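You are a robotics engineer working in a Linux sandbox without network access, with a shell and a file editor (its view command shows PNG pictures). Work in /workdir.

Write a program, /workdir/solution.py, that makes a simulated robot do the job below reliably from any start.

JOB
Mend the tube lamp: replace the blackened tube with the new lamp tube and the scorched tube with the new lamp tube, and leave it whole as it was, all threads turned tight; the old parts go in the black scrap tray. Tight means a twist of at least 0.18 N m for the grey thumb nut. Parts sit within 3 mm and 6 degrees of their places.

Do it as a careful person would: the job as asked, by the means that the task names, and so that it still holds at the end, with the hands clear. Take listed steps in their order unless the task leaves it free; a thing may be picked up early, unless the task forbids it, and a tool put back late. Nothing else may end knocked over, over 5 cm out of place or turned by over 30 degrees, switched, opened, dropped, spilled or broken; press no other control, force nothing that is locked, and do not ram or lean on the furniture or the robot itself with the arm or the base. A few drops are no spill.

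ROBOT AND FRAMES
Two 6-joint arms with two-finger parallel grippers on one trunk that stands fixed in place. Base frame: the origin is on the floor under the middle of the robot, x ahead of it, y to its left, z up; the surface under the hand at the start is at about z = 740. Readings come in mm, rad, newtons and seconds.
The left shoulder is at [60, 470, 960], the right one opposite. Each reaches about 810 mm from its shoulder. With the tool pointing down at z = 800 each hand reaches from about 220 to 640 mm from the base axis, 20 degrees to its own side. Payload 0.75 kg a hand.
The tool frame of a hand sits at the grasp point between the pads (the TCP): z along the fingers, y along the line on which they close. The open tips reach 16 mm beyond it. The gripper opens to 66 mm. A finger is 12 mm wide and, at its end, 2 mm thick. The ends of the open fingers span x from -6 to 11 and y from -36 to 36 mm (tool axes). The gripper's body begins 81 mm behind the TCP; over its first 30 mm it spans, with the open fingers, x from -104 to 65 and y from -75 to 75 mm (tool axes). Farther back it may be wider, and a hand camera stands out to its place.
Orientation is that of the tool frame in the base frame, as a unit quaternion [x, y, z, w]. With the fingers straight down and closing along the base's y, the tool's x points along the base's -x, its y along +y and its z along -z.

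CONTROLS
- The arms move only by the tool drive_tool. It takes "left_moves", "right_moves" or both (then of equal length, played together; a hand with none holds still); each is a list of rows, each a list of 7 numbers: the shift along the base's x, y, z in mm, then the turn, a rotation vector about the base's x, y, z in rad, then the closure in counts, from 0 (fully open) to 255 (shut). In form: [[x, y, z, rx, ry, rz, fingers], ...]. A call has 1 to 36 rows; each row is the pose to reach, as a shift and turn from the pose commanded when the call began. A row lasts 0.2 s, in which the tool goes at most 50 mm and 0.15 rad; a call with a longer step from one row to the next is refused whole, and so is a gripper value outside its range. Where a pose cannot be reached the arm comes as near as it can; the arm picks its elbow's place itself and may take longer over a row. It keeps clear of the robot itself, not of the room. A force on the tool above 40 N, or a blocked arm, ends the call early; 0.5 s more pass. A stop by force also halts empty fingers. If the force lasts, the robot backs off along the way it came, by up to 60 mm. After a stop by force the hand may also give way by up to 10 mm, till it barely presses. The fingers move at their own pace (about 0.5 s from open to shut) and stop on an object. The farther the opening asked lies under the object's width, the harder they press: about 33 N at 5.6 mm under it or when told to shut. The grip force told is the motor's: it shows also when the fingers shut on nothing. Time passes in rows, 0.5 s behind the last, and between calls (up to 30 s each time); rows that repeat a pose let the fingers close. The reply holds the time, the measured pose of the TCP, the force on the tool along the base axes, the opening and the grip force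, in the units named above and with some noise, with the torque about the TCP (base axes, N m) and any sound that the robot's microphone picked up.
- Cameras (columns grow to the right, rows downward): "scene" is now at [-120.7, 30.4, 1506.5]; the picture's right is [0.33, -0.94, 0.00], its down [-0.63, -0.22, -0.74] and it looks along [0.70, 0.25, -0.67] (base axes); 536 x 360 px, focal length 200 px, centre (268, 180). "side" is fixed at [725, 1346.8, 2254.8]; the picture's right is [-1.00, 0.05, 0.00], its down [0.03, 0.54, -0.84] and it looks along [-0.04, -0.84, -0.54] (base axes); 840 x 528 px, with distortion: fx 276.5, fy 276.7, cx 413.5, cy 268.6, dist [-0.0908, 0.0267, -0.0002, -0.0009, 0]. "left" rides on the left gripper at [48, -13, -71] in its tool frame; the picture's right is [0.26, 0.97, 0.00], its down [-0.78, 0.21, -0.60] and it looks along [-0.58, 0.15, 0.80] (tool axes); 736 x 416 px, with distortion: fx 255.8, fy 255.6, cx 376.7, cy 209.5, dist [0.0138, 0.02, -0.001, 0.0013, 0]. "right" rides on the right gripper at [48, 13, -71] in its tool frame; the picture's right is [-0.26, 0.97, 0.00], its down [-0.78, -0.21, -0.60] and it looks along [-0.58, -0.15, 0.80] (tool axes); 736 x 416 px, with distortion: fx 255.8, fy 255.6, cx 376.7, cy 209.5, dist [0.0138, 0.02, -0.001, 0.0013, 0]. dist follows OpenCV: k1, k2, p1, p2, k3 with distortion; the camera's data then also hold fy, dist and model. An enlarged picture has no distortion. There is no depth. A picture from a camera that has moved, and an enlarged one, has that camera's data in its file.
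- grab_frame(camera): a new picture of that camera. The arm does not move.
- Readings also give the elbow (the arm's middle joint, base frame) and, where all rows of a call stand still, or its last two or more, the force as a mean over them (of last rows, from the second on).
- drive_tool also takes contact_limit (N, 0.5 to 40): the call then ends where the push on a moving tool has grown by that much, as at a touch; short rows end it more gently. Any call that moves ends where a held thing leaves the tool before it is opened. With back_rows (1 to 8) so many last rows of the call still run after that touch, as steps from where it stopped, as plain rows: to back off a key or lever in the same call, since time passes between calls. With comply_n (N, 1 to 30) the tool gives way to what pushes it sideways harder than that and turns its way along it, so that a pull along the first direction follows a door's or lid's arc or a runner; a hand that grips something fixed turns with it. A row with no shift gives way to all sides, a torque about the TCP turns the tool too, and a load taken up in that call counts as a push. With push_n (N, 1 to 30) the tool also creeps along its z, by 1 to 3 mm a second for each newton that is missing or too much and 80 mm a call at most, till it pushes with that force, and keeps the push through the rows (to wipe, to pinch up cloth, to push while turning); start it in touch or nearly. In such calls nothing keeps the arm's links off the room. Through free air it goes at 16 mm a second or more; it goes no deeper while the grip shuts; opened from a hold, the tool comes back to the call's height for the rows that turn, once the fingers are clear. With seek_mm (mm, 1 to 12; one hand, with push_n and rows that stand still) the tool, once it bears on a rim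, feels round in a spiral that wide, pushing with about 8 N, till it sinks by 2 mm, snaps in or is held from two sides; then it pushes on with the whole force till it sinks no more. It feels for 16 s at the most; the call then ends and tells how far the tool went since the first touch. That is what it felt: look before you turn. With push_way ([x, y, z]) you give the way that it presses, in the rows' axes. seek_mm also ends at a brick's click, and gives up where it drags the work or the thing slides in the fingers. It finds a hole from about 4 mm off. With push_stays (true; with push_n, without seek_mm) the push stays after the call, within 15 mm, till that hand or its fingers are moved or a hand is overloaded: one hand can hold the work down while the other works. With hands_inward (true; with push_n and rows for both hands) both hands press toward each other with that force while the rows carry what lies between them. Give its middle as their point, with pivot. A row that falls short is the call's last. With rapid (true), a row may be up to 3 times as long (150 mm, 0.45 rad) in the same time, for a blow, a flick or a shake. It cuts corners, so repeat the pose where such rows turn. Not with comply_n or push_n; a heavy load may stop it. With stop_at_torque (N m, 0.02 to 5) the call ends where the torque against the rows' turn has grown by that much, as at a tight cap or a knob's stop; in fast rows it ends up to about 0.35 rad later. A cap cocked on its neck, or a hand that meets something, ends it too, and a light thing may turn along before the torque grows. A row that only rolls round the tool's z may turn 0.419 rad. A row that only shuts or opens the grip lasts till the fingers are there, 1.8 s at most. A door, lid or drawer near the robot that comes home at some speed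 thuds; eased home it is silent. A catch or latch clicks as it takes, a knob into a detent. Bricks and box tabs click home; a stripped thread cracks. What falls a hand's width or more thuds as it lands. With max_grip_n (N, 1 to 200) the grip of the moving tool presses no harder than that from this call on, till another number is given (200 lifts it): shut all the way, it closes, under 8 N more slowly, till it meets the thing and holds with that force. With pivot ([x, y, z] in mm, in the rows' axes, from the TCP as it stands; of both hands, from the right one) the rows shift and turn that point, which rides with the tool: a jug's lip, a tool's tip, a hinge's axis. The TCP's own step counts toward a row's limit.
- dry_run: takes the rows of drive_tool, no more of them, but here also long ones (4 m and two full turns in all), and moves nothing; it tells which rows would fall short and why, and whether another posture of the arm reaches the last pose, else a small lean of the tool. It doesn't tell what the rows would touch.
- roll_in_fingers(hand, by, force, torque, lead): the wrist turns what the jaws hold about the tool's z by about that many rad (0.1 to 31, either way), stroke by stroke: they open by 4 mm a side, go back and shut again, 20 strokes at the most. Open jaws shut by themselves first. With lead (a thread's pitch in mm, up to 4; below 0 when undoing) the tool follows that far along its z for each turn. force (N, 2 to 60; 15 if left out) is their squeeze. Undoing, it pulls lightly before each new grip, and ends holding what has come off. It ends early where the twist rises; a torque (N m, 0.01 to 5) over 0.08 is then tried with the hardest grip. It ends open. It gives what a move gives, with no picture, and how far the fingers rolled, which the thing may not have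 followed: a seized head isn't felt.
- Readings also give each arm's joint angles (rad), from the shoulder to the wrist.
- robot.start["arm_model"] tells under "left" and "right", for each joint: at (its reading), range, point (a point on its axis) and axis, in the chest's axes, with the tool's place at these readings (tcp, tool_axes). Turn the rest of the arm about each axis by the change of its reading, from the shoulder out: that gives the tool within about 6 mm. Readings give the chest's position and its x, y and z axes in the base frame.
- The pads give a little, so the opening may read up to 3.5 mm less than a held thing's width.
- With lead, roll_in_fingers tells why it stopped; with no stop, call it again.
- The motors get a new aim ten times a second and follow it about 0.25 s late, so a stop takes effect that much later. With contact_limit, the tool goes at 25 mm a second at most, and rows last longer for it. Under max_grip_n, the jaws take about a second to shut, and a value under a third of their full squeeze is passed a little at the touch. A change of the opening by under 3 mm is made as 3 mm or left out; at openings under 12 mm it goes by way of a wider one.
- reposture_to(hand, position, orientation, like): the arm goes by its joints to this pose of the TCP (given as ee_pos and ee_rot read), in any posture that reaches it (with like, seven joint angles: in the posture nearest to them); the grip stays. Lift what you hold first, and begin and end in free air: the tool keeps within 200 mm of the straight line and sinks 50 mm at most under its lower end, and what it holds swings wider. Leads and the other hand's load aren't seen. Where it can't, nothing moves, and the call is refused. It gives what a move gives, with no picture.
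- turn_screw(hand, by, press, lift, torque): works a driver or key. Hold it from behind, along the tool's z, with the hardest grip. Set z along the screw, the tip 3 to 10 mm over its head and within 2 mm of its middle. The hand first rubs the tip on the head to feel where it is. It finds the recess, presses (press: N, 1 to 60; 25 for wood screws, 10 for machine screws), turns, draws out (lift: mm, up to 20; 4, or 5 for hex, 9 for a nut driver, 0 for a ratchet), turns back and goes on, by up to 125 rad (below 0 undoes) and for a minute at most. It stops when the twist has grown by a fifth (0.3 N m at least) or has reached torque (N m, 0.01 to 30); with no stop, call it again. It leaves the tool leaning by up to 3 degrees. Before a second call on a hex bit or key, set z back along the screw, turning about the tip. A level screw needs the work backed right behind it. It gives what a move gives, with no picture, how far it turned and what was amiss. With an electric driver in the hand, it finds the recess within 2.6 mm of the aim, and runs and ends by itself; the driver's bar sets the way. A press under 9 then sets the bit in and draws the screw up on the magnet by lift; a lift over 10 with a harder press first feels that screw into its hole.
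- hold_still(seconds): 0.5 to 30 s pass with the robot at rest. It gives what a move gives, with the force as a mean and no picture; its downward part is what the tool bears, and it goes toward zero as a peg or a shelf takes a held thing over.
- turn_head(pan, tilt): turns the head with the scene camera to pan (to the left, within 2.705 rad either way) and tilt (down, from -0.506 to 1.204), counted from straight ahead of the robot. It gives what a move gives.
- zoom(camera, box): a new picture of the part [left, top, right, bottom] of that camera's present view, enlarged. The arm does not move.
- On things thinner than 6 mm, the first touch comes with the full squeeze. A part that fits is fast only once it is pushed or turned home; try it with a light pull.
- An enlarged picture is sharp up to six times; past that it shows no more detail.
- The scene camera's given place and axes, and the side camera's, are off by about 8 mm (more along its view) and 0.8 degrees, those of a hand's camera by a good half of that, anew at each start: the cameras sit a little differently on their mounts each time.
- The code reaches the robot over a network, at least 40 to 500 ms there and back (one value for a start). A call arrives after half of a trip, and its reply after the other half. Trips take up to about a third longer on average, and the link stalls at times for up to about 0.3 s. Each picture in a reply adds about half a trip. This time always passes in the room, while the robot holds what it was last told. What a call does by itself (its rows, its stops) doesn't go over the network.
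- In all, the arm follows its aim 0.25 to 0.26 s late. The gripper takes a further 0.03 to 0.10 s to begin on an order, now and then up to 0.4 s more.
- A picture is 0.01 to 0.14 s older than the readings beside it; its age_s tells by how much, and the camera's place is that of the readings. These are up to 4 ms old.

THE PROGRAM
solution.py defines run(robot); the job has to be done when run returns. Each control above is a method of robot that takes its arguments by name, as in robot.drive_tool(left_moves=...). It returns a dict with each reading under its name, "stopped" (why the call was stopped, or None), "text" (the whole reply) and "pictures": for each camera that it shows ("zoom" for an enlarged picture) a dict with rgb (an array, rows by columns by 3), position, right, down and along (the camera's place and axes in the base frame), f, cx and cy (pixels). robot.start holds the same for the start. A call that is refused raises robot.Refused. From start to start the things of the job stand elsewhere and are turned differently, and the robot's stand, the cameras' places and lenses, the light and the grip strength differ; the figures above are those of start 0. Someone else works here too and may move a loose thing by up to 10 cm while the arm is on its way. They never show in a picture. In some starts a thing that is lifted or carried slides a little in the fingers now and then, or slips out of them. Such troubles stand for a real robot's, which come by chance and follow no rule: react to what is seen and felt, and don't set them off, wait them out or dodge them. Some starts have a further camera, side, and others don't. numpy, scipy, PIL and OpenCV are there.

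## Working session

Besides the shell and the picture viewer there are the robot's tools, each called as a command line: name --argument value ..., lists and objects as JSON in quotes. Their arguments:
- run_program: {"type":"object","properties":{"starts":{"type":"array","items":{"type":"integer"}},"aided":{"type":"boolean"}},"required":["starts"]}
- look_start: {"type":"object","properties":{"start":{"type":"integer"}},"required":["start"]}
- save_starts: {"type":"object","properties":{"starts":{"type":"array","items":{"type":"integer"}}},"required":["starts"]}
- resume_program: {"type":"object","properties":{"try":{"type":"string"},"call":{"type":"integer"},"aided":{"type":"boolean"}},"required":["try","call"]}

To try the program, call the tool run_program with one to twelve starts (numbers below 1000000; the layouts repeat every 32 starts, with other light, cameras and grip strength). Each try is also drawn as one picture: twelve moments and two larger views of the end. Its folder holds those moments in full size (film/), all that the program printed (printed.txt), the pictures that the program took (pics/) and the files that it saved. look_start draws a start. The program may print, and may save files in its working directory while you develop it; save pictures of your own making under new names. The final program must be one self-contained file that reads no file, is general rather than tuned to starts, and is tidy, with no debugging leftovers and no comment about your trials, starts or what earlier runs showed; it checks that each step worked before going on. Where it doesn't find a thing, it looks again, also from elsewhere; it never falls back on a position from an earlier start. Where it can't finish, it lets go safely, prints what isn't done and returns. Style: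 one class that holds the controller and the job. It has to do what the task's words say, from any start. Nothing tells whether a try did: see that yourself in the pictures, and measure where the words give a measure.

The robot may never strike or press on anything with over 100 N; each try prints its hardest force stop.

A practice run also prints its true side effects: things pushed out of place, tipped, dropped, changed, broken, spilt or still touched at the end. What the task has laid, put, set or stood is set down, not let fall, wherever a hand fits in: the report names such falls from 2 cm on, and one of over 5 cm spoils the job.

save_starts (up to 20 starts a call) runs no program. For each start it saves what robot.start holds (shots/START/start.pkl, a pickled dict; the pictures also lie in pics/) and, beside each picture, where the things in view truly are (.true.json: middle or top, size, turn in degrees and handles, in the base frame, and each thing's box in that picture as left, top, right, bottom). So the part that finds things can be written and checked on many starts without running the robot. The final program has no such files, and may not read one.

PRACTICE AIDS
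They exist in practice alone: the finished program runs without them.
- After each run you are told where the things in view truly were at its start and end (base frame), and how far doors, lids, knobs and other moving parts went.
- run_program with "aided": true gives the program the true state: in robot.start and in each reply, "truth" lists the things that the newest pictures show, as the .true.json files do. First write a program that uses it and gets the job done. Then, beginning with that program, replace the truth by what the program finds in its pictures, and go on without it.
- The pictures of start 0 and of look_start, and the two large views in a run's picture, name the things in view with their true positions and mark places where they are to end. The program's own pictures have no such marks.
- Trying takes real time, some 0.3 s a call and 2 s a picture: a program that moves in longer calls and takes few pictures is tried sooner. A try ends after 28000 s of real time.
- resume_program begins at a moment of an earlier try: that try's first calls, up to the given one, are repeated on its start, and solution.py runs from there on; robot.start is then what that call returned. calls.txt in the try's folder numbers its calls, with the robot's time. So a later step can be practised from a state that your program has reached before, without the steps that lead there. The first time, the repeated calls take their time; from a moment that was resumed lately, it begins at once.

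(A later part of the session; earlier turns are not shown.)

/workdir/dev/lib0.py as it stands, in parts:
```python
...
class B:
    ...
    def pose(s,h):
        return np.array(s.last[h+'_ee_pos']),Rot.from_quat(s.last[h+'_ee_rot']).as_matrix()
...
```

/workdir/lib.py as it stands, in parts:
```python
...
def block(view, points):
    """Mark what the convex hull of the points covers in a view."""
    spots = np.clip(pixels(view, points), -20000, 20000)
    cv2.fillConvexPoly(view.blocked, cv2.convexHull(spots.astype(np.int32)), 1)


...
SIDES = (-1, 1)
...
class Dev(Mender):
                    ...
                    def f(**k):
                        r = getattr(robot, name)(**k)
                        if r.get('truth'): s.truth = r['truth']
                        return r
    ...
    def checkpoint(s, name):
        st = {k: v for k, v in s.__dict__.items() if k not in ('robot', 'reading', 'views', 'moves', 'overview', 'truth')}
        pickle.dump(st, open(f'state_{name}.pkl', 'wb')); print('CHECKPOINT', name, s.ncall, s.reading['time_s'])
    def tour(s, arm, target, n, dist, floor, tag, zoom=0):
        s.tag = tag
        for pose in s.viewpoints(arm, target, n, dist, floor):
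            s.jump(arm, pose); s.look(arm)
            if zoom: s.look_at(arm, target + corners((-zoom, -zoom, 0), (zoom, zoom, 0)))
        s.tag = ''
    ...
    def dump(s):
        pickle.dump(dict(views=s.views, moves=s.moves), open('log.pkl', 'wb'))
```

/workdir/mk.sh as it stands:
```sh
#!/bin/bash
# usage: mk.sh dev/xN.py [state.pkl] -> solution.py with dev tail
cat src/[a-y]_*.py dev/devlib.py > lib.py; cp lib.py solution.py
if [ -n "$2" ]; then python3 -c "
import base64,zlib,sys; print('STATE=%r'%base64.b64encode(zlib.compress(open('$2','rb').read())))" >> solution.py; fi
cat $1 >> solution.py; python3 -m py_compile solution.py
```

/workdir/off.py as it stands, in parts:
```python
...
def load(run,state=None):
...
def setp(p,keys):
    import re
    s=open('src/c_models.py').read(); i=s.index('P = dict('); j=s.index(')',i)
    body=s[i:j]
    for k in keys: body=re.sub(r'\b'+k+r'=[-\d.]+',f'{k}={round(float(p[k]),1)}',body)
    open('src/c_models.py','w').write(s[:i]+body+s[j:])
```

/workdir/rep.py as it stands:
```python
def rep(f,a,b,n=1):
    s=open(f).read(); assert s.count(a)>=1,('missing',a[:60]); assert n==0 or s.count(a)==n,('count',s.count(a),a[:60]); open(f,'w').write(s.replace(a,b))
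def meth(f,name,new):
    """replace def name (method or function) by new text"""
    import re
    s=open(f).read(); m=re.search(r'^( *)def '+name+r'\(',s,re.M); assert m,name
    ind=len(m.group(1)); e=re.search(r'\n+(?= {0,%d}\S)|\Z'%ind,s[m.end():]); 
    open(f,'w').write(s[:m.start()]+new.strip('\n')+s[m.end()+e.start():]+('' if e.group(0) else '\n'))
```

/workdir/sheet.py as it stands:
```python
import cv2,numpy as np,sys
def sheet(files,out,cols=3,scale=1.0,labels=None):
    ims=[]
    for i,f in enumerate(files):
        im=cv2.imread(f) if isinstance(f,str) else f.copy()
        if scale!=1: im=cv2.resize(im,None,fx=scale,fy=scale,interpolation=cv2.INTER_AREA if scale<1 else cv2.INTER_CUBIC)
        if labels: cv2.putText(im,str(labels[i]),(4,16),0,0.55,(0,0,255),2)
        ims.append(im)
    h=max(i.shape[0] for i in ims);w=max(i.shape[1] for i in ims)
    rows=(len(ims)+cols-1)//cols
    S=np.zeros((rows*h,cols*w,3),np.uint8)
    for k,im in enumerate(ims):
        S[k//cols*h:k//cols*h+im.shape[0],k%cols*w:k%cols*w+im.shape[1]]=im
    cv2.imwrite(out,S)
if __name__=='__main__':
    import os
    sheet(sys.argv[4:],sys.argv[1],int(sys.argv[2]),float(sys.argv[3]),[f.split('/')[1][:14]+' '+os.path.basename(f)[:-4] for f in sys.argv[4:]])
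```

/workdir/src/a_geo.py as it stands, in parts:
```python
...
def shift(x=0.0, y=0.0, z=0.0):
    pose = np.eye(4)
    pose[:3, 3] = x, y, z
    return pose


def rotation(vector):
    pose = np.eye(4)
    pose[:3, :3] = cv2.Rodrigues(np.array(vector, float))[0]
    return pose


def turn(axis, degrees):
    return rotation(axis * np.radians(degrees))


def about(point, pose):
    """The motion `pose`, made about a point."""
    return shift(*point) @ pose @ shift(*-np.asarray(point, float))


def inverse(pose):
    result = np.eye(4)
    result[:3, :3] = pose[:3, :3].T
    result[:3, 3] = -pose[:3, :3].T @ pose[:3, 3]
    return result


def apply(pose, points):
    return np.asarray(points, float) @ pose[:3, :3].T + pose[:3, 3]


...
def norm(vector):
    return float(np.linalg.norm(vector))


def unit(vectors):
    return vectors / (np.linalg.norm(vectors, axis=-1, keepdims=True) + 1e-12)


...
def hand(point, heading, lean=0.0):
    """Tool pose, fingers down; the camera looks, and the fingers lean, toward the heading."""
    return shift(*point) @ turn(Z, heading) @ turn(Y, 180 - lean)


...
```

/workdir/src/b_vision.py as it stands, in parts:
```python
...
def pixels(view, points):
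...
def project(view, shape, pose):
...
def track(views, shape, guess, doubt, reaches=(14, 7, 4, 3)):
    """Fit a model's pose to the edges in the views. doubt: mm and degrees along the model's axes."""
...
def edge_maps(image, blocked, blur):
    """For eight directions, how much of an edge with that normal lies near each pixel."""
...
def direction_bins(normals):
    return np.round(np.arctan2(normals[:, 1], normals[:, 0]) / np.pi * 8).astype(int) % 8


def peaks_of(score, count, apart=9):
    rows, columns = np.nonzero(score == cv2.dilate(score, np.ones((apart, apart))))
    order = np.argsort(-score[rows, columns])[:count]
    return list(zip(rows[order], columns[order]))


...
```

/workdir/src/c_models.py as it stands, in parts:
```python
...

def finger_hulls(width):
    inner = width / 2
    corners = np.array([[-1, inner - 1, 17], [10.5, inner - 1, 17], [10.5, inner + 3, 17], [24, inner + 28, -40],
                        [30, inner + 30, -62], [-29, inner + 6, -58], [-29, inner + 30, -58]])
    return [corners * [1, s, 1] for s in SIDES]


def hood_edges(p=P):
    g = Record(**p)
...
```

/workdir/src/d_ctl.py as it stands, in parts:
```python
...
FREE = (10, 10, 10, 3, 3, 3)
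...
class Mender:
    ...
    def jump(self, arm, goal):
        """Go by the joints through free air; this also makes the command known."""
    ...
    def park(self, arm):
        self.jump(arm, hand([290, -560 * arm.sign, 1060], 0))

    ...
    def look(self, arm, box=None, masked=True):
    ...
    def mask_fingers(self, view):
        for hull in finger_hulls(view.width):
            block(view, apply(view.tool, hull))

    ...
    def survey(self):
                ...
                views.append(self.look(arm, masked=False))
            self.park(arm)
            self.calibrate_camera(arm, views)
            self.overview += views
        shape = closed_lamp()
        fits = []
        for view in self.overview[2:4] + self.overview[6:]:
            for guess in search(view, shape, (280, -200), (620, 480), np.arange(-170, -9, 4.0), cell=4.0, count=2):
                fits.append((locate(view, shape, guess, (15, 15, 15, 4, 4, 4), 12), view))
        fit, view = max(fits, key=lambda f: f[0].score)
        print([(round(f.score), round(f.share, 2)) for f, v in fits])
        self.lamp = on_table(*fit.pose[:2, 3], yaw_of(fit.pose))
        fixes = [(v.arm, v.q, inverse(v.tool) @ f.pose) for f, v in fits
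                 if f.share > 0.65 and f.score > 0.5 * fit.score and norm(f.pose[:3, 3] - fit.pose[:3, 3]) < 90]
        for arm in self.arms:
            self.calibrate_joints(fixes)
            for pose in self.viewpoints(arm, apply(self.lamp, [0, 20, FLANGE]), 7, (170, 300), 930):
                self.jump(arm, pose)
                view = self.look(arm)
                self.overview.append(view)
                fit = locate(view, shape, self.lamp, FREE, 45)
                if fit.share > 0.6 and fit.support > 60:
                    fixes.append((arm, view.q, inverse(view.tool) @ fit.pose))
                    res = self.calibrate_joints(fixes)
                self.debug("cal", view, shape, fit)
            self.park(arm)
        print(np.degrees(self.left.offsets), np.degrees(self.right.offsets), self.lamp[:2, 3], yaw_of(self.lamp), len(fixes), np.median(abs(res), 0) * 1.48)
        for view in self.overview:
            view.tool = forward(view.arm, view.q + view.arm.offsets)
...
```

resume_program --try "020_start3" --call 296 --aided true

```text
start 3: the program ran to its end; ended at 594 s after 49 calls; force stops 0; side effects: lamp dead2 is still touched; picture: runs/023_start3/film.png
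truly, at the start (base frame, mm): tube lamp middle [409.0, -81.0, 799.0], turned -96.0 degrees; lamp hood middle [376.0, -77.0, 851.0], turned -96.0 degrees; lamp tube middle [342.0, 474.0, 762.0], turned -80.0 degrees; lamp tube middle [353.0, 417.0, 762.0], turned -80.0 degrees; grey thumb nut middle [388.0, 44.0, 855.0], turned -96.0 degrees; grey thumb nut middle [364.0, -199.0, 855.0], turned -96.0 degrees; black scrap tray top [473.0, -378.0, 744.0], turned -75.0 degrees; black scrap tray middle [473.0, -378.0, 755.0], turned -75.0 degrees
truly, at the end (base frame, mm): tube lamp middle [428.0, -95.0, 799.0], turned -92.0 degrees; lamp reflector middle [520.0, 215.0, 784.0], turned -57.0 degrees; lamp hood middle [522.0, 220.0, 763.0], turned -56.0 degrees; lamp tube middle [342.0, 474.0, 762.0], turned -80.0 degrees; lamp tube middle [418.0, -70.0, 806.0], turned -92.0 degrees; lamp tube middle [353.0, 417.0, 762.0], turned -80.0 degrees; lamp tube middle [414.0, -170.0, 806.0], turned -92.0 degrees; grey thumb nut middle [615.0, 469.0, 747.0], turned -73.0 degrees; blackened tube middle [420.0, -20.0, 806.0], turned -92.0 degrees; scorched tube middle [391.0, -115.0, 806.0], turned -91.0 degrees; black scrap tray top [473.0, -378.0, 744.0], turned -75.0 degrees; black scrap tray middle [473.0, -378.0, 755.0], turned -75.0 degrees; blue tube tray middle [351.0, 446.0, 752.0], turned -80.0 degrees; tube lamp leaflet middle [776.0, 164.0, 873.0], turned -83.0 degrees
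76] z=[ 0.01  0.33 -0.95] F=[-3.6, -3.3, 1.4] T=[0.02, -0.06, 0.03] w=30.8 f=32.7
[320] force 2 down 8 t=569 p=[ 3.13 -5.73 -7.68] z=[ 0.01  0.33 -0.94] F=[0.0, 0.7, -4.9] T=[0.13, -0.07, 0.02] w=30.8 f=33.2
[321] force 4 down 8 t=571 p=[ 5.47 -0.97 -5.89] z=[ 0.01  0.34 -0.94] F=[-0.2, 0.1, -3.6] T=[-0.05, 0.02, -0.04] w=30.8 f=32.1
[322] force 6 down 8 t=573 p=[ 5.9  -0.58 -4.17] z=[ 0.01  0.33 -0.94] F=[-5.9, -1.5, -4.2] T=[0.03, -0.02, 0.08] w=30.8 f=33.5
[323] force 8 down 8 t=574 p=[ 9.23 11.84  0.82] z=[ 0.    0.34 -0.94] F=[0.0, 2.7, -8.7] T=[-0.11, 0.31, -0.03] w=30.8 f=33.0
  [325] lamp share 0.57 sup 78 at [370.28 -91.14 742.99] [0.51 0.7 ] -91.2
  TRUE tube lamp [ 1.94 58.28 55.53] [264.0, 235.0, 119.0] -92.0 0 [740.0, 859.0]
  TRUE scorched tube [14.45 27.65 67.95] [32.0, 20.0, 153.0] -94.0 90 [800.0, 821.0]
[326] force -0 t=578 p=[  3.94  -3.12 -10.  ] z=[ 0.02  0.33 -0.95] F=[5.3, 6.3, -3.0] T=[-0.08, 0.08, -0.12] w=30.8 f=32.9
[327] force -2 t=580 p=[  0.06 -13.59 -10.45] z=[ 0.01  0.32 -0.95] F=[5.1, 5.7, -3.1] T=[0.01, -0.06, 0.06] w=30.8 f=32.5
  TRUE tube lamp [ 1.94 58.28 55.53] [264.0, 235.0, 119.0] -92.0 0 [740.0, 859.0]
  TRUE scorched tube [25.93 11.79 56.23] [32.0, 20.0, 153.0] -91.0 89 [788.0, 811.0]
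  [330] lamp share 0.69 sup 106 at [374.38 -93.27 740.96] [ 0.04 -0.01] -92.1
[332] in t=585 p=[-0.22 -6.74 -0.91] z=[ 0.    0.34 -0.94] F=[-4.0, -5.6, 1.1] T=[0.14, -0.12, 0.07] w=30.8 f=32.8
[333] force 0 down 0 t=586 p=[-0.51 -4.77  0.71] z=[-0.    0.34 -0.94] F=[-4.4, -3.9, 1.0] T=[-0.07, 0.05, -0.09] w=30.8 f=33.1
[334] force 2 down 0 t=588 p=[ 3.49  2.38 -0.27] z=[ 0.    0.34 -0.94] F=[-4.4, -4.5, 1.5] T=[-0.02, 0.04, -0.07] w=30.8 f=33.0
[335] force 4 down 0 t=589 p=[ 2.63  8.47 -0.31] z=[ 0.    0.35 -0.94] F=[-5.3, -5.1, -1.1] T=[0.1, -0.02, 0.09] w=30.8 f=32.6
  [337] lamp share 0.60 sup 80 at [374.74 -94.13 740.91] [-0.08  0.06] -91.5
  TRUE tube lamp [-0.55 53.18 58.17] [264.0, 235.0, 119.0] -92.0 0 [740.0, 859.0]
  TRUE scorched tube [21.13 26.71 65.16] [32.0, 20.0, 153.0] -92.0 90 [796.0, 817.0]
[338] force -0 t=593 p=[-0.39 -1.29 -0.47] z=[ 0.    0.34 -0.94] F=[5.8, 5.8, -3.9] T=[-0.09, 0.07, -0.07] w=30.8 f=33.0
[339] force -2 t=594 p=[-5.02 -8.21 -1.16] z=[-0.    0.34 -0.94] F=[5.9, 5.5, -4.3] T=[0.14, -0.01, 0.05] w=30.8 f=33.1
  TRUE tube lamp [-0.55 53.18 58.17] [264.0, 235.0, 119.0] -92.0 0 [740.0, 859.0]
  TRUE scorched tube [20.38 16.69 65.14] [32.0, 20.0, 153.0] -91.0 90 [795.0, 816.0]
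CHECKPOINT end 340 593.9
```

```bash
cd /workdir && sed 's/ T=.*//; s/ z=\[[^]]*\]//; s/\[264.0, 235.0, 119.0\]//; s/\[32.0, 20.0, 153.0\]//' runs/023_start3/printed.txt
```

```text
  [294] lamp share 0.73 sup 101 at [371.61 -76.01 741.13] [-0.1   0.08] -96.1
[299] in t=543 p=[-0.67 -6.92 -0.54] F=[-4.7, -5.1, 1.9]
[300] force 0 down 0 t=544 p=[-0.5  -5.27 -0.59] F=[-4.9, -5.8, 1.3]
[301] force 2 down 0 t=545 p=[ 0.08 -3.18 -0.05] F=[-5.6, -4.2, -1.7]
[302] force 4 down 0 t=546 p=[ 0.13 -1.12 -0.5 ] F=[-10.7, -5.1, 2.2]
[303] force 6 down 0 t=548 p=[-0.17 -0.91 -0.44] F=[-11.2, -4.3, 4.9]
[304] force 8 down 0 t=549 p=[ 0.47  1.21 -0.47] F=[-7.7, 1.9, 2.2]
[305] force 10 down 0 t=550 p=[ 3.31 11.34 -0.38] F=[-8.9, -2.4, -3.3]
  [307] lamp share 0.56 sup 64 at [371.22 -80.27 743.39] [-0.07  0.37] -95.0
  TRUE tube lamp [ 2.08 49.11 55.69]  -94.0 0 [740.0, 859.0]
  TRUE scorched tube [23.27 35.91 62.81]  -97.0 90 [796.0, 816.0]
[308] force -0 t=554 p=[ 0.84  8.61 -2.44] F=[6.3, 5.3, -4.2]
[309] force -2 t=555 p=[-3.28 -0.07 -2.03] F=[3.3, 3.4, -3.6]
[310] force -4 t=557 p=[ -7.74 -14.19  -2.68] F=[4.7, 7.5, -4.2]
  TRUE tube lamp [ 2.08 49.11 55.69]  -94.0 0 [740.0, 859.0]
  TRUE scorched tube [18.49 10.4  62.75]  -94.0 89 [795.0, 818.0]
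  [313] lamp share 0.65 sup 97 at [371.94 -83.87 740.98] [-0.47 -0.08] -94.2
[318] in t=566 p=[-0.41 -7.44 -0.96] F=[-4.6, -5.1, 1.0]
[319] force 0 down 8 t=567 p=[ 2.63 -8.74 -8.76] F=[-3.6, -3.3, 1.4]
[320] force 2 down 8 t=569 p=[ 3.13 -5.73 -7.68] F=[0.0, 0.7, -4.9]
[321] force 4 down 8 t=571 p=[ 5.47 -0.97 -5.89] F=[-0.2, 0.1, -3.6]
[322] force 6 down 8 t=573 p=[ 5.9  -0.58 -4.17] F=[-5.9, -1.5, -4.2]
[323] force 8 down 8 t=574 p=[ 9.23 11.84  0.82] F=[0.0, 2.7, -8.7]
  [325] lamp share 0.57 sup 78 at [370.28 -91.14 742.99] [0.51 0.7 ] -91.2
  TRUE tube lamp [ 1.94 58.28 55.53]  -92.0 0 [740.0, 859.0]
  TRUE scorched tube [14.45 27.65 67.95]  -94.0 90 [800.0, 821.0]
[326] force -0 t=578 p=[  3.94  -3.12 -10.  ] F=[5.3, 6.3, -3.0]
[327] force -2 t=580 p=[  0.06 -13.59 -10.45] F=[5.1, 5.7, -3.1]
  TRUE tube lamp [ 1.94 58.28 55.53]  -92.0 0 [740.0, 859.0]
  TRUE scorched tube [25.93 11.79 56.23]  -91.0 89 [788.0, 811.0]
  [330] lamp share 0.69 sup 106 at [374.38 -93.27 740.96] [ 0.04 -0.01] -92.1
[332] in t=585 p=[-0.22 -6.74 -0.91] F=[-4.0, -5.6, 1.1]
[333] force 0 down 0 t=586 p=[-0.51 -4.77  0.71] F=[-4.4, -3.9, 1.0]
[334] force 2 down 0 t=588 p=[ 3.49  2.38 -0.27] F=[-4.4, -4.5, 1.5]
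[335] force 4 down 0 t=589 p=[ 2.63  8.47 -0.31] F=[-5.3, -5.1, -1.1]
  [337] lamp share 0.60 sup 80 at [374.74 -94.13 740.91] [-0.08  0.06] -91.5
  TRUE tube lamp [-0.55 53.18 58.17]  -92.0 0 [740.0, 859.0]
  TRUE scorched tube [21.13 26.71 65.16]  -92.0 90 [796.0, 817.0]
[338] force -0 t=593 p=[-0.39 -1.29 -0.47] F=[5.8, 5.8, -3.9]
[339] force -2 t=594 p=[-5.02 -8.21 -1.16] F=[5.9, 5.5, -4.3]
  TRUE tube lamp [-0.55 53.18 58.17]  -92.0 0 [740.0, 859.0]
  TRUE scorched tube [20.38 16.69 65.14]  -91.0 90 [795.0, 816.0]
CHECKPOINT end 340 593.9
```

```bash
cd /workdir && cat > t7.py <<'E'
import numpy as np
feet=np.array([[-130,-84],[130,-84],[-130,149],[130,149.]])
cx,cy=np.meshgrid(np.r_[np.arange(-400,401,10.),-3e3,3e3],np.r_[np.arange(-400,401,10.),-3e3,3e3]); C=np.c_[cx.ravel(),cy.ravel()]
def cap(p,xt,N=25,H=5,F0=12,mu=.7):
    w=lambda p:np.array([(1+np.sign(f[0])*p[0]/130)*(1+np.sign(f[1])*(p[1]-32.5)/116.5)/4 for f in feet])
    n=11*w((0,45))+N*w(p)
    D=(mu*n*np.linalg.norm(C[:,None]-feet,axis=2)).sum(1)+H*np.linalg.norm(C-p,axis=1)
    return (D/np.maximum(abs(C[:,0]-xt),1e-6)).min()
print('none',[round(cap(np.array([0,0]),x,0,0),1) for x in(-75,-25,25,75)])
for p in ([123,-75],[123,-40],[123,25],[123,60],[115,95],[60,95],[0,95],[60,-80],[0,-80],[115,135]):
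    print(p,[round(cap(np.array(p),x),1) for x in(-75,-25,25,75)])
E
./py t7.py
```

```text
none [np.float64(6.7), np.float64(7.6), np.float64(7.6), np.float64(6.7)]
[123, -75] [np.float64(10.1), np.float64(13.3), np.float64(19.7), np.float64(29.6)]
[123, -40] [np.float64(13.7), np.float64(17.9), np.float64(24.4), np.float64(30.0)]
[123, 25] [np.float64(17.1), np.float64(21.0), np.float64(25.9), np.float64(30.0)]
[123, 60] [np.float64(16.5), np.float64(20.6), np.float64(25.6), np.float64(30.0)]
[115, 95] [np.float64(14.7), np.float64(19.1), np.float64(25.5), np.float64(30.1)]
[60, 95] [np.float64(19.6), np.float64(25.0), np.float64(29.7), np.float64(29.0)]
[0, 95] [np.float64(24.9), np.float64(29.3), np.float64(29.3), np.float64(24.9)]
[60, -80] [np.float64(16.4), np.float64(21.7), np.float64(29.3), np.float64(28.7)]
[0, -80] [np.float64(22.9), np.float64(29.0), np.float64(29.0), np.float64(22.9)]
[115, 135] [np.float64(10.6), np.float64(14.1), np.float64(20.8), np.float64(30.1)]
```

```bash
cd /workdir && ./py - <<'E'
from off import *
ims=[];lab=[]
for run in ('016_start3','016_start1'):
    V,S=load(run,'end')
    sel=[v for v in V if 15<v.width<20]
    print([v.n for v in sel])
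    for v in sel[:3:2]: ims.append(v.picture['rgb'][...,::-1].copy()); lab.append(v.n)
V,S=load('019_start3','end')
for v in V:
    if v.n in(199,201,203,205): ims.append(v.picture['rgb'][...,::-1].copy()); lab.append(v.n)
sheet(ims,'v/a.png',2,1,lab)
E
```

```text
[146, 148, 150, 152]
[149, 151, 153, 155]
```

View /workdir/v/a.png

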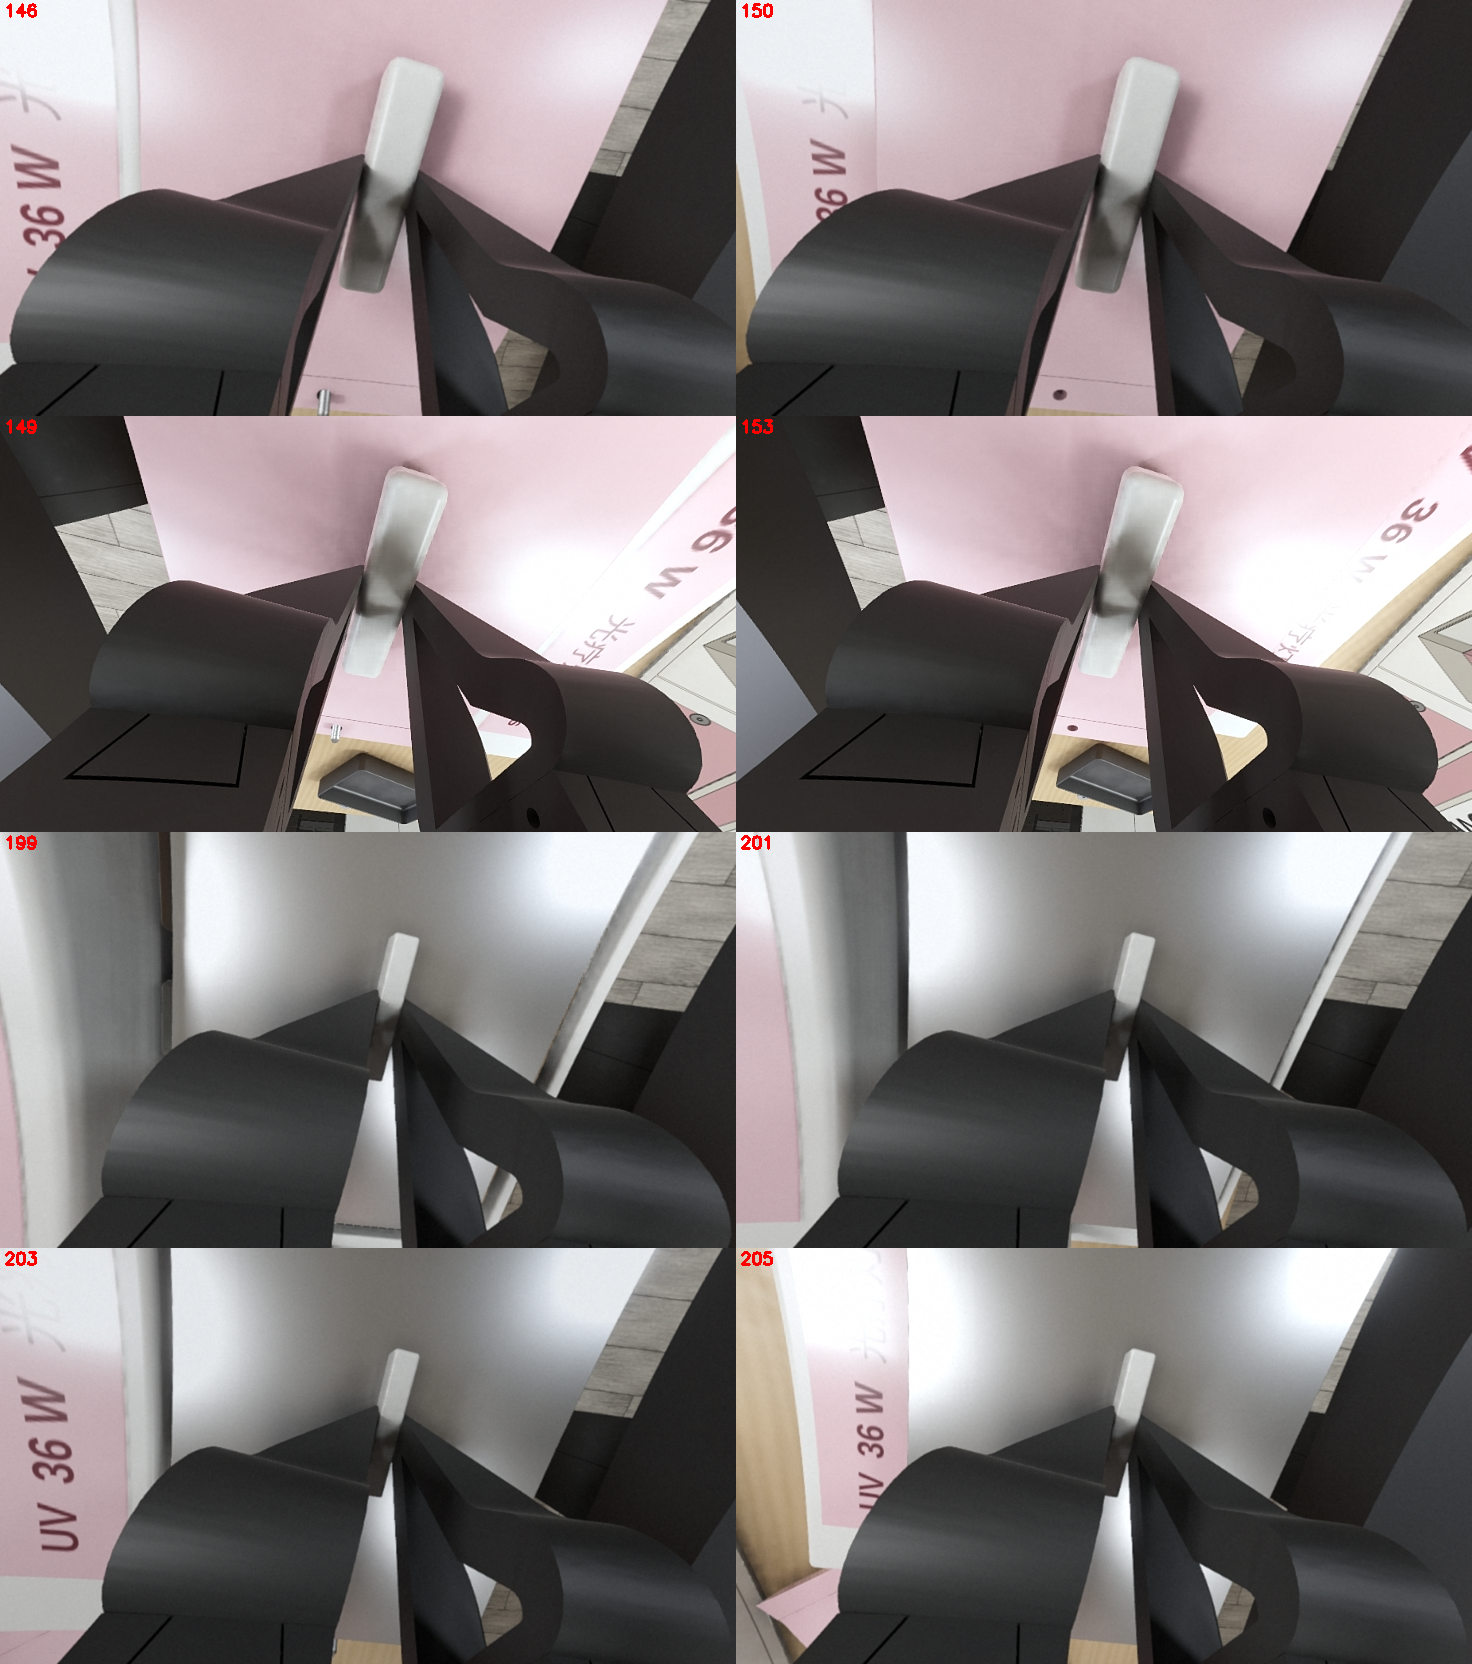

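```bash
cd /workdir && cat > t8.py <<'E'
from off import *
def hulls(width):
    inner=width/2
    blade=[[-1,-0.7,17],[10.5,-0.7,17],[10.5,3,17],[17,16,-14],[20,22,-35],[-29,5,-58],[-29,20,-58],[14,-0.7,-30],[10,-0.7,-62]]
    root=[[17,6,-30],[17,27,-30],[24,27,-38],[24,6,-38],[27,30,-50],[24,30,-62],[26,45,-64],[-29,45,-62],[-29,0,-62],[20,0,-62]]
    return [(np.array(h)+[0,inner,0])*[1,s,1] for s in SIDES for h in (blade,root)]
ims=[];lab=[]
for run,ns in (('016_start3',(146,)),('016_start1',(149,)),('019_start3',(199,222,242,193)),('021_start3',(311,)),('020_start3',(274,))):
    V,S=load(run,'end')
    for v in V:
        if v.n in ns:
            im=cv2.convertScaleAbs(v.picture['rgb'][...,::-1],alpha=1.5); v.blocked[:]=0
            for h in hulls(v.width): block(v,apply(v.tool,h))
            cv2.drawContours(im,cv2.findContours(v.blocked,cv2.RETR_LIST,cv2.CHAIN_APPROX_SIMPLE)[0],-1,(0,255,0),1)
            ims.append(im);lab.append(f'{v.n} w{v.width}')
sheet(ims,'v/a.png',2,1,lab)
E
./py t8.py
```

```text
(no output)
```

View /workdir/v/a.png

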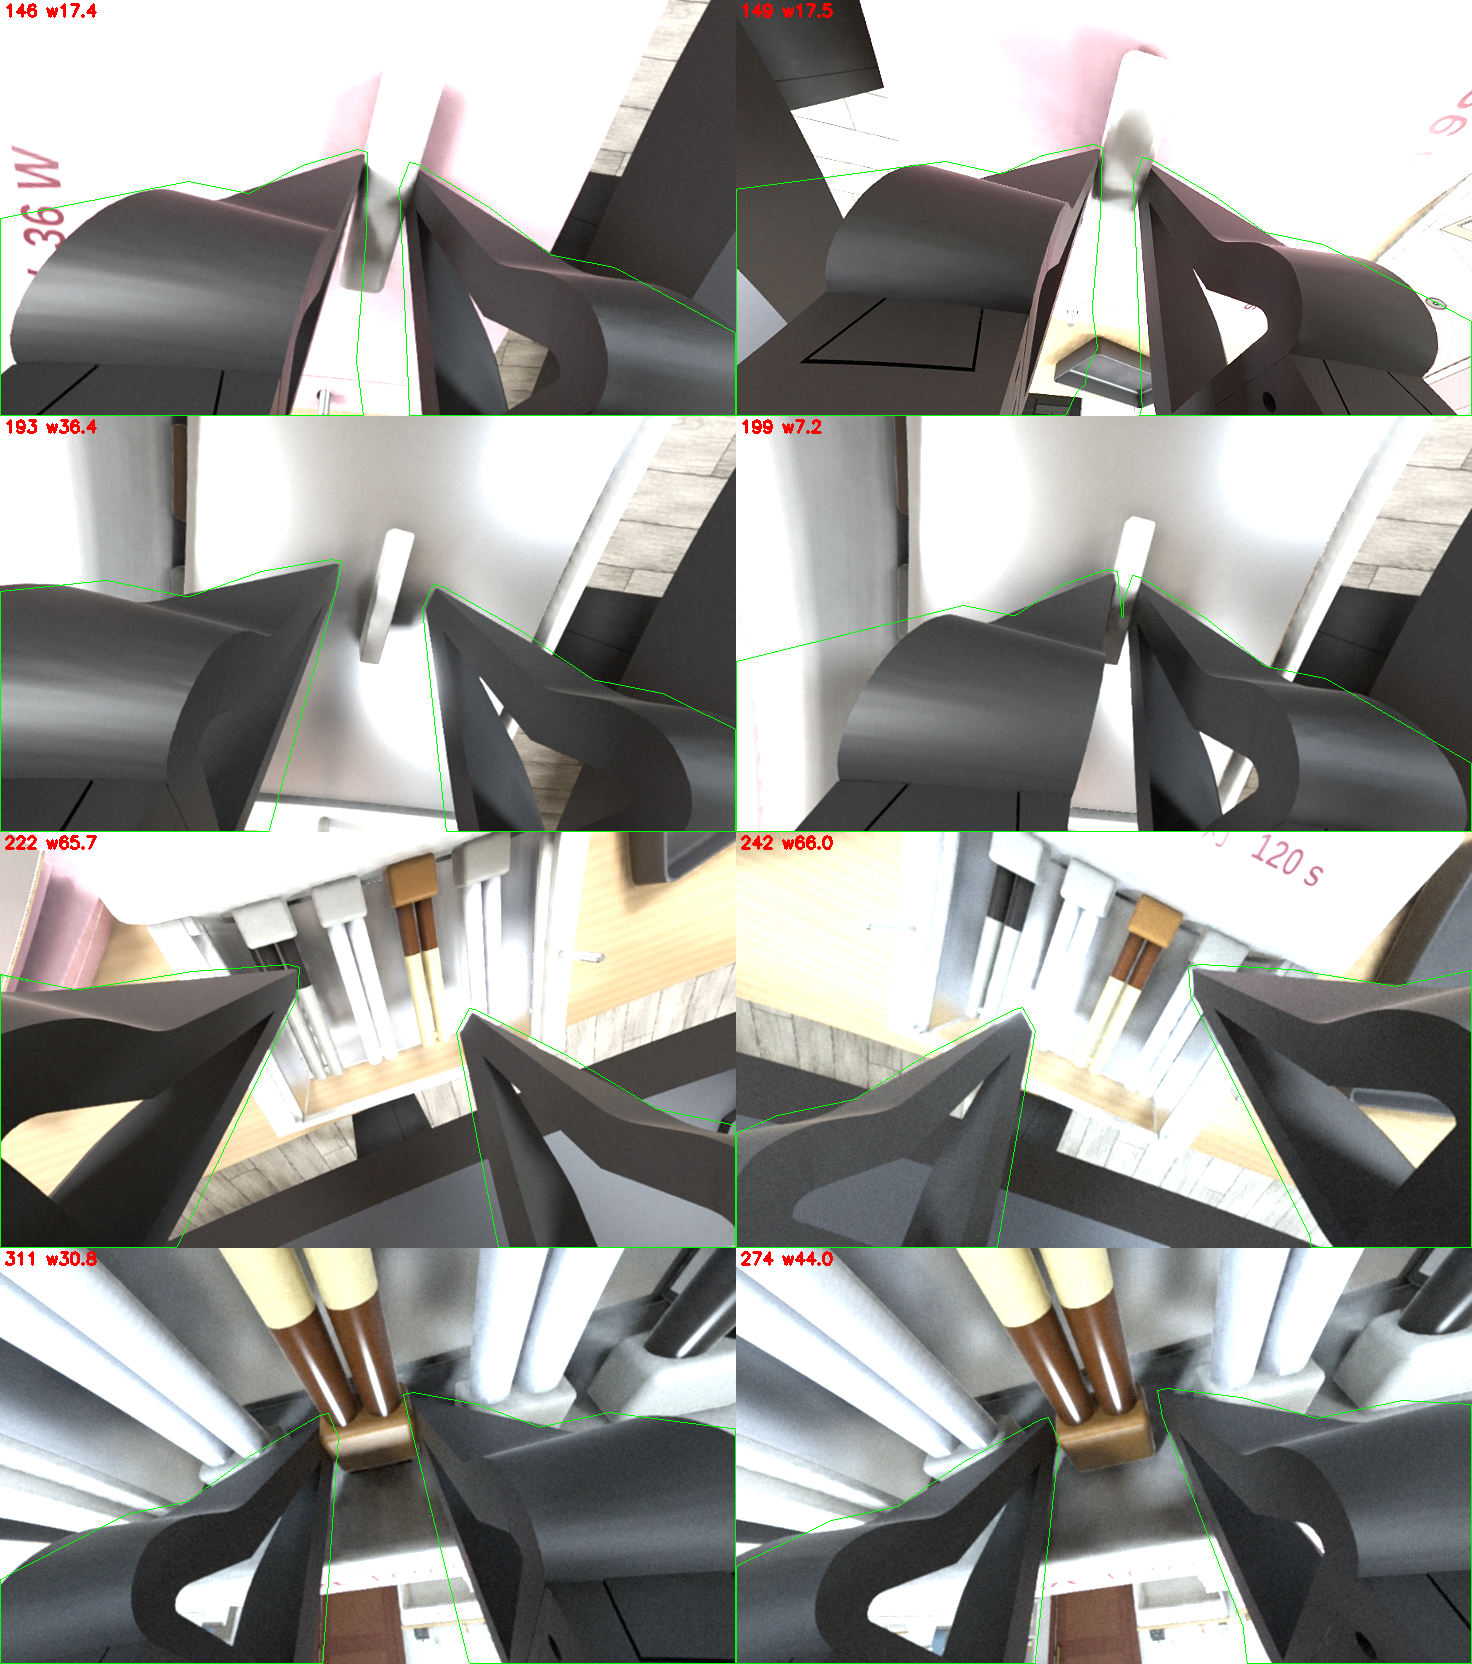

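```bash
cd /workdir && ./py - <<'E'
from rep import *
meth('src/c_models.py','finger_hulls','''
def finger_hulls(width):
    blade = [[-1, -0.7, 17], [10.5, -0.7, 17], [10.5, 3, 17], [17, 16, -14], [20, 22, -35], [19, 4.5, -35],
             [-29, 6, -58], [-29, 20, -58]]
    root = [[18, 5, -30], [18, 28, -30], [25, 5, -38], [25, 28, -38], [27, 6, -50], [27, 32, -50],
            [22, 7, -62], [26, 45, -64], [-29, 7, -62], [-29, 45, -62]]
    return [(np.array(hull) + width / 2 * Y) * [1, s, 1] for s in SIDES for hull in (blade, root)]
''')
meth('src/b_vision.py','locate','''
def locate(view, shape, guess, doubt, reach=30, swing=False):
    """Like track, but first slides the model over the picture by up to `reach` pixels.

    With swing, the camera's own turn is in doubt as well as the thing's place."""
    if view.maps is None:
        view.maps = np.pad(edge_maps(view.image, view.blocked, 2), ((0, 0), (100, 100), (100, 100)))
    eye, centre = view.pose[:3, 3], apply(guess, shape.centre)
    depth = apply(inverse(view.pose), centre)[2]
    starts = []
    for nearer in (0, -1, 1):
        for spin in (0, -doubt[5], doubt[5]):
            base = shift(*unit(centre - eye) * nearer * min(doubt[:3])) @ guess @ about(shape.centre, turn(Z, spin))
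            s = project(view, shape, base)
            score = np.zeros((2 * reach + 1, 2 * reach + 1), np.float32)
            for (u, v), k, weight in zip(s.spots.astype(int) + 100, direction_bins(s.normal), s.weight):
                score += weight * view.maps[k, v - reach:v + reach + 1, u - reach:u + reach + 1]
            for v, u in peaks_of(score, 3):
                slide = view.pose[:3, :3] @ [u - reach, v - reach, 0] * depth / view.focal[0]
                starts.append((score[v, u], shift(*slide) @ base))
                if swing:
                    starts.append((score[v, u], about(eye, rotation(np.cross(unit(centre - eye), unit(centre + slide - eye)))) @ base))
    starts = [guess] + [pose for _, pose in sorted(starts, key=lambda start: -start[0])[:20 if swing else 10]]
    best = max((track([view], shape, start, doubt, (8, 4, 3)) for start in starts), key=lambda fit: fit.score)
    return max(best, track([view], shape, best.pose, doubt), key=lambda fit: fit.score)
''')
rep('src/d_ctl.py','locate(view, shape, self.lamp, FREE, 45)','locate(view, shape, self.lamp, FREE, 45, True)')
rep('src/d_ctl.py','(15, 15, 15, 4, 4, 4), 12)','(15, 15, 15, 4, 4, 4), 12, True)')
E
cat > dev/x7.py <<'E'
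def run(robot):
    m = Dev(robot); out = open('out.txt', 'w')
    import sys, contextlib
    try:
        with contextlib.redirect_stdout(out):
            T = {}
            m.survey(); m.checkpoint('survey')
            m.jump(m.left, hand([380, 520, 1050], 0, -15)); m.look(m.left); T.update({(t['name'], tuple(t['centre'])): t for t in m.truth if 'centre' in t})
            m.jump(m.right, hand([400, -280, 1050], 0, -15)); m.look(m.right); T.update({(t['name'], tuple(t['centre'])): t for t in m.truth if 'centre' in t})
            for arm, name in ((m.left, 'blue tube tray'), (m.right, 'black scrap tray')):
                m.tour(arm, np.array([t for t in T.values() if t['name'] == name][0]['centre']), 3, (150, 240), 860, name); m.park(arm)
            pickle.dump(list(T.values()), open('truth.pkl', 'wb'))
    finally: m.dump(); out.close()
E
./mk.sh dev/x7.py
```

```text
(no output)
```

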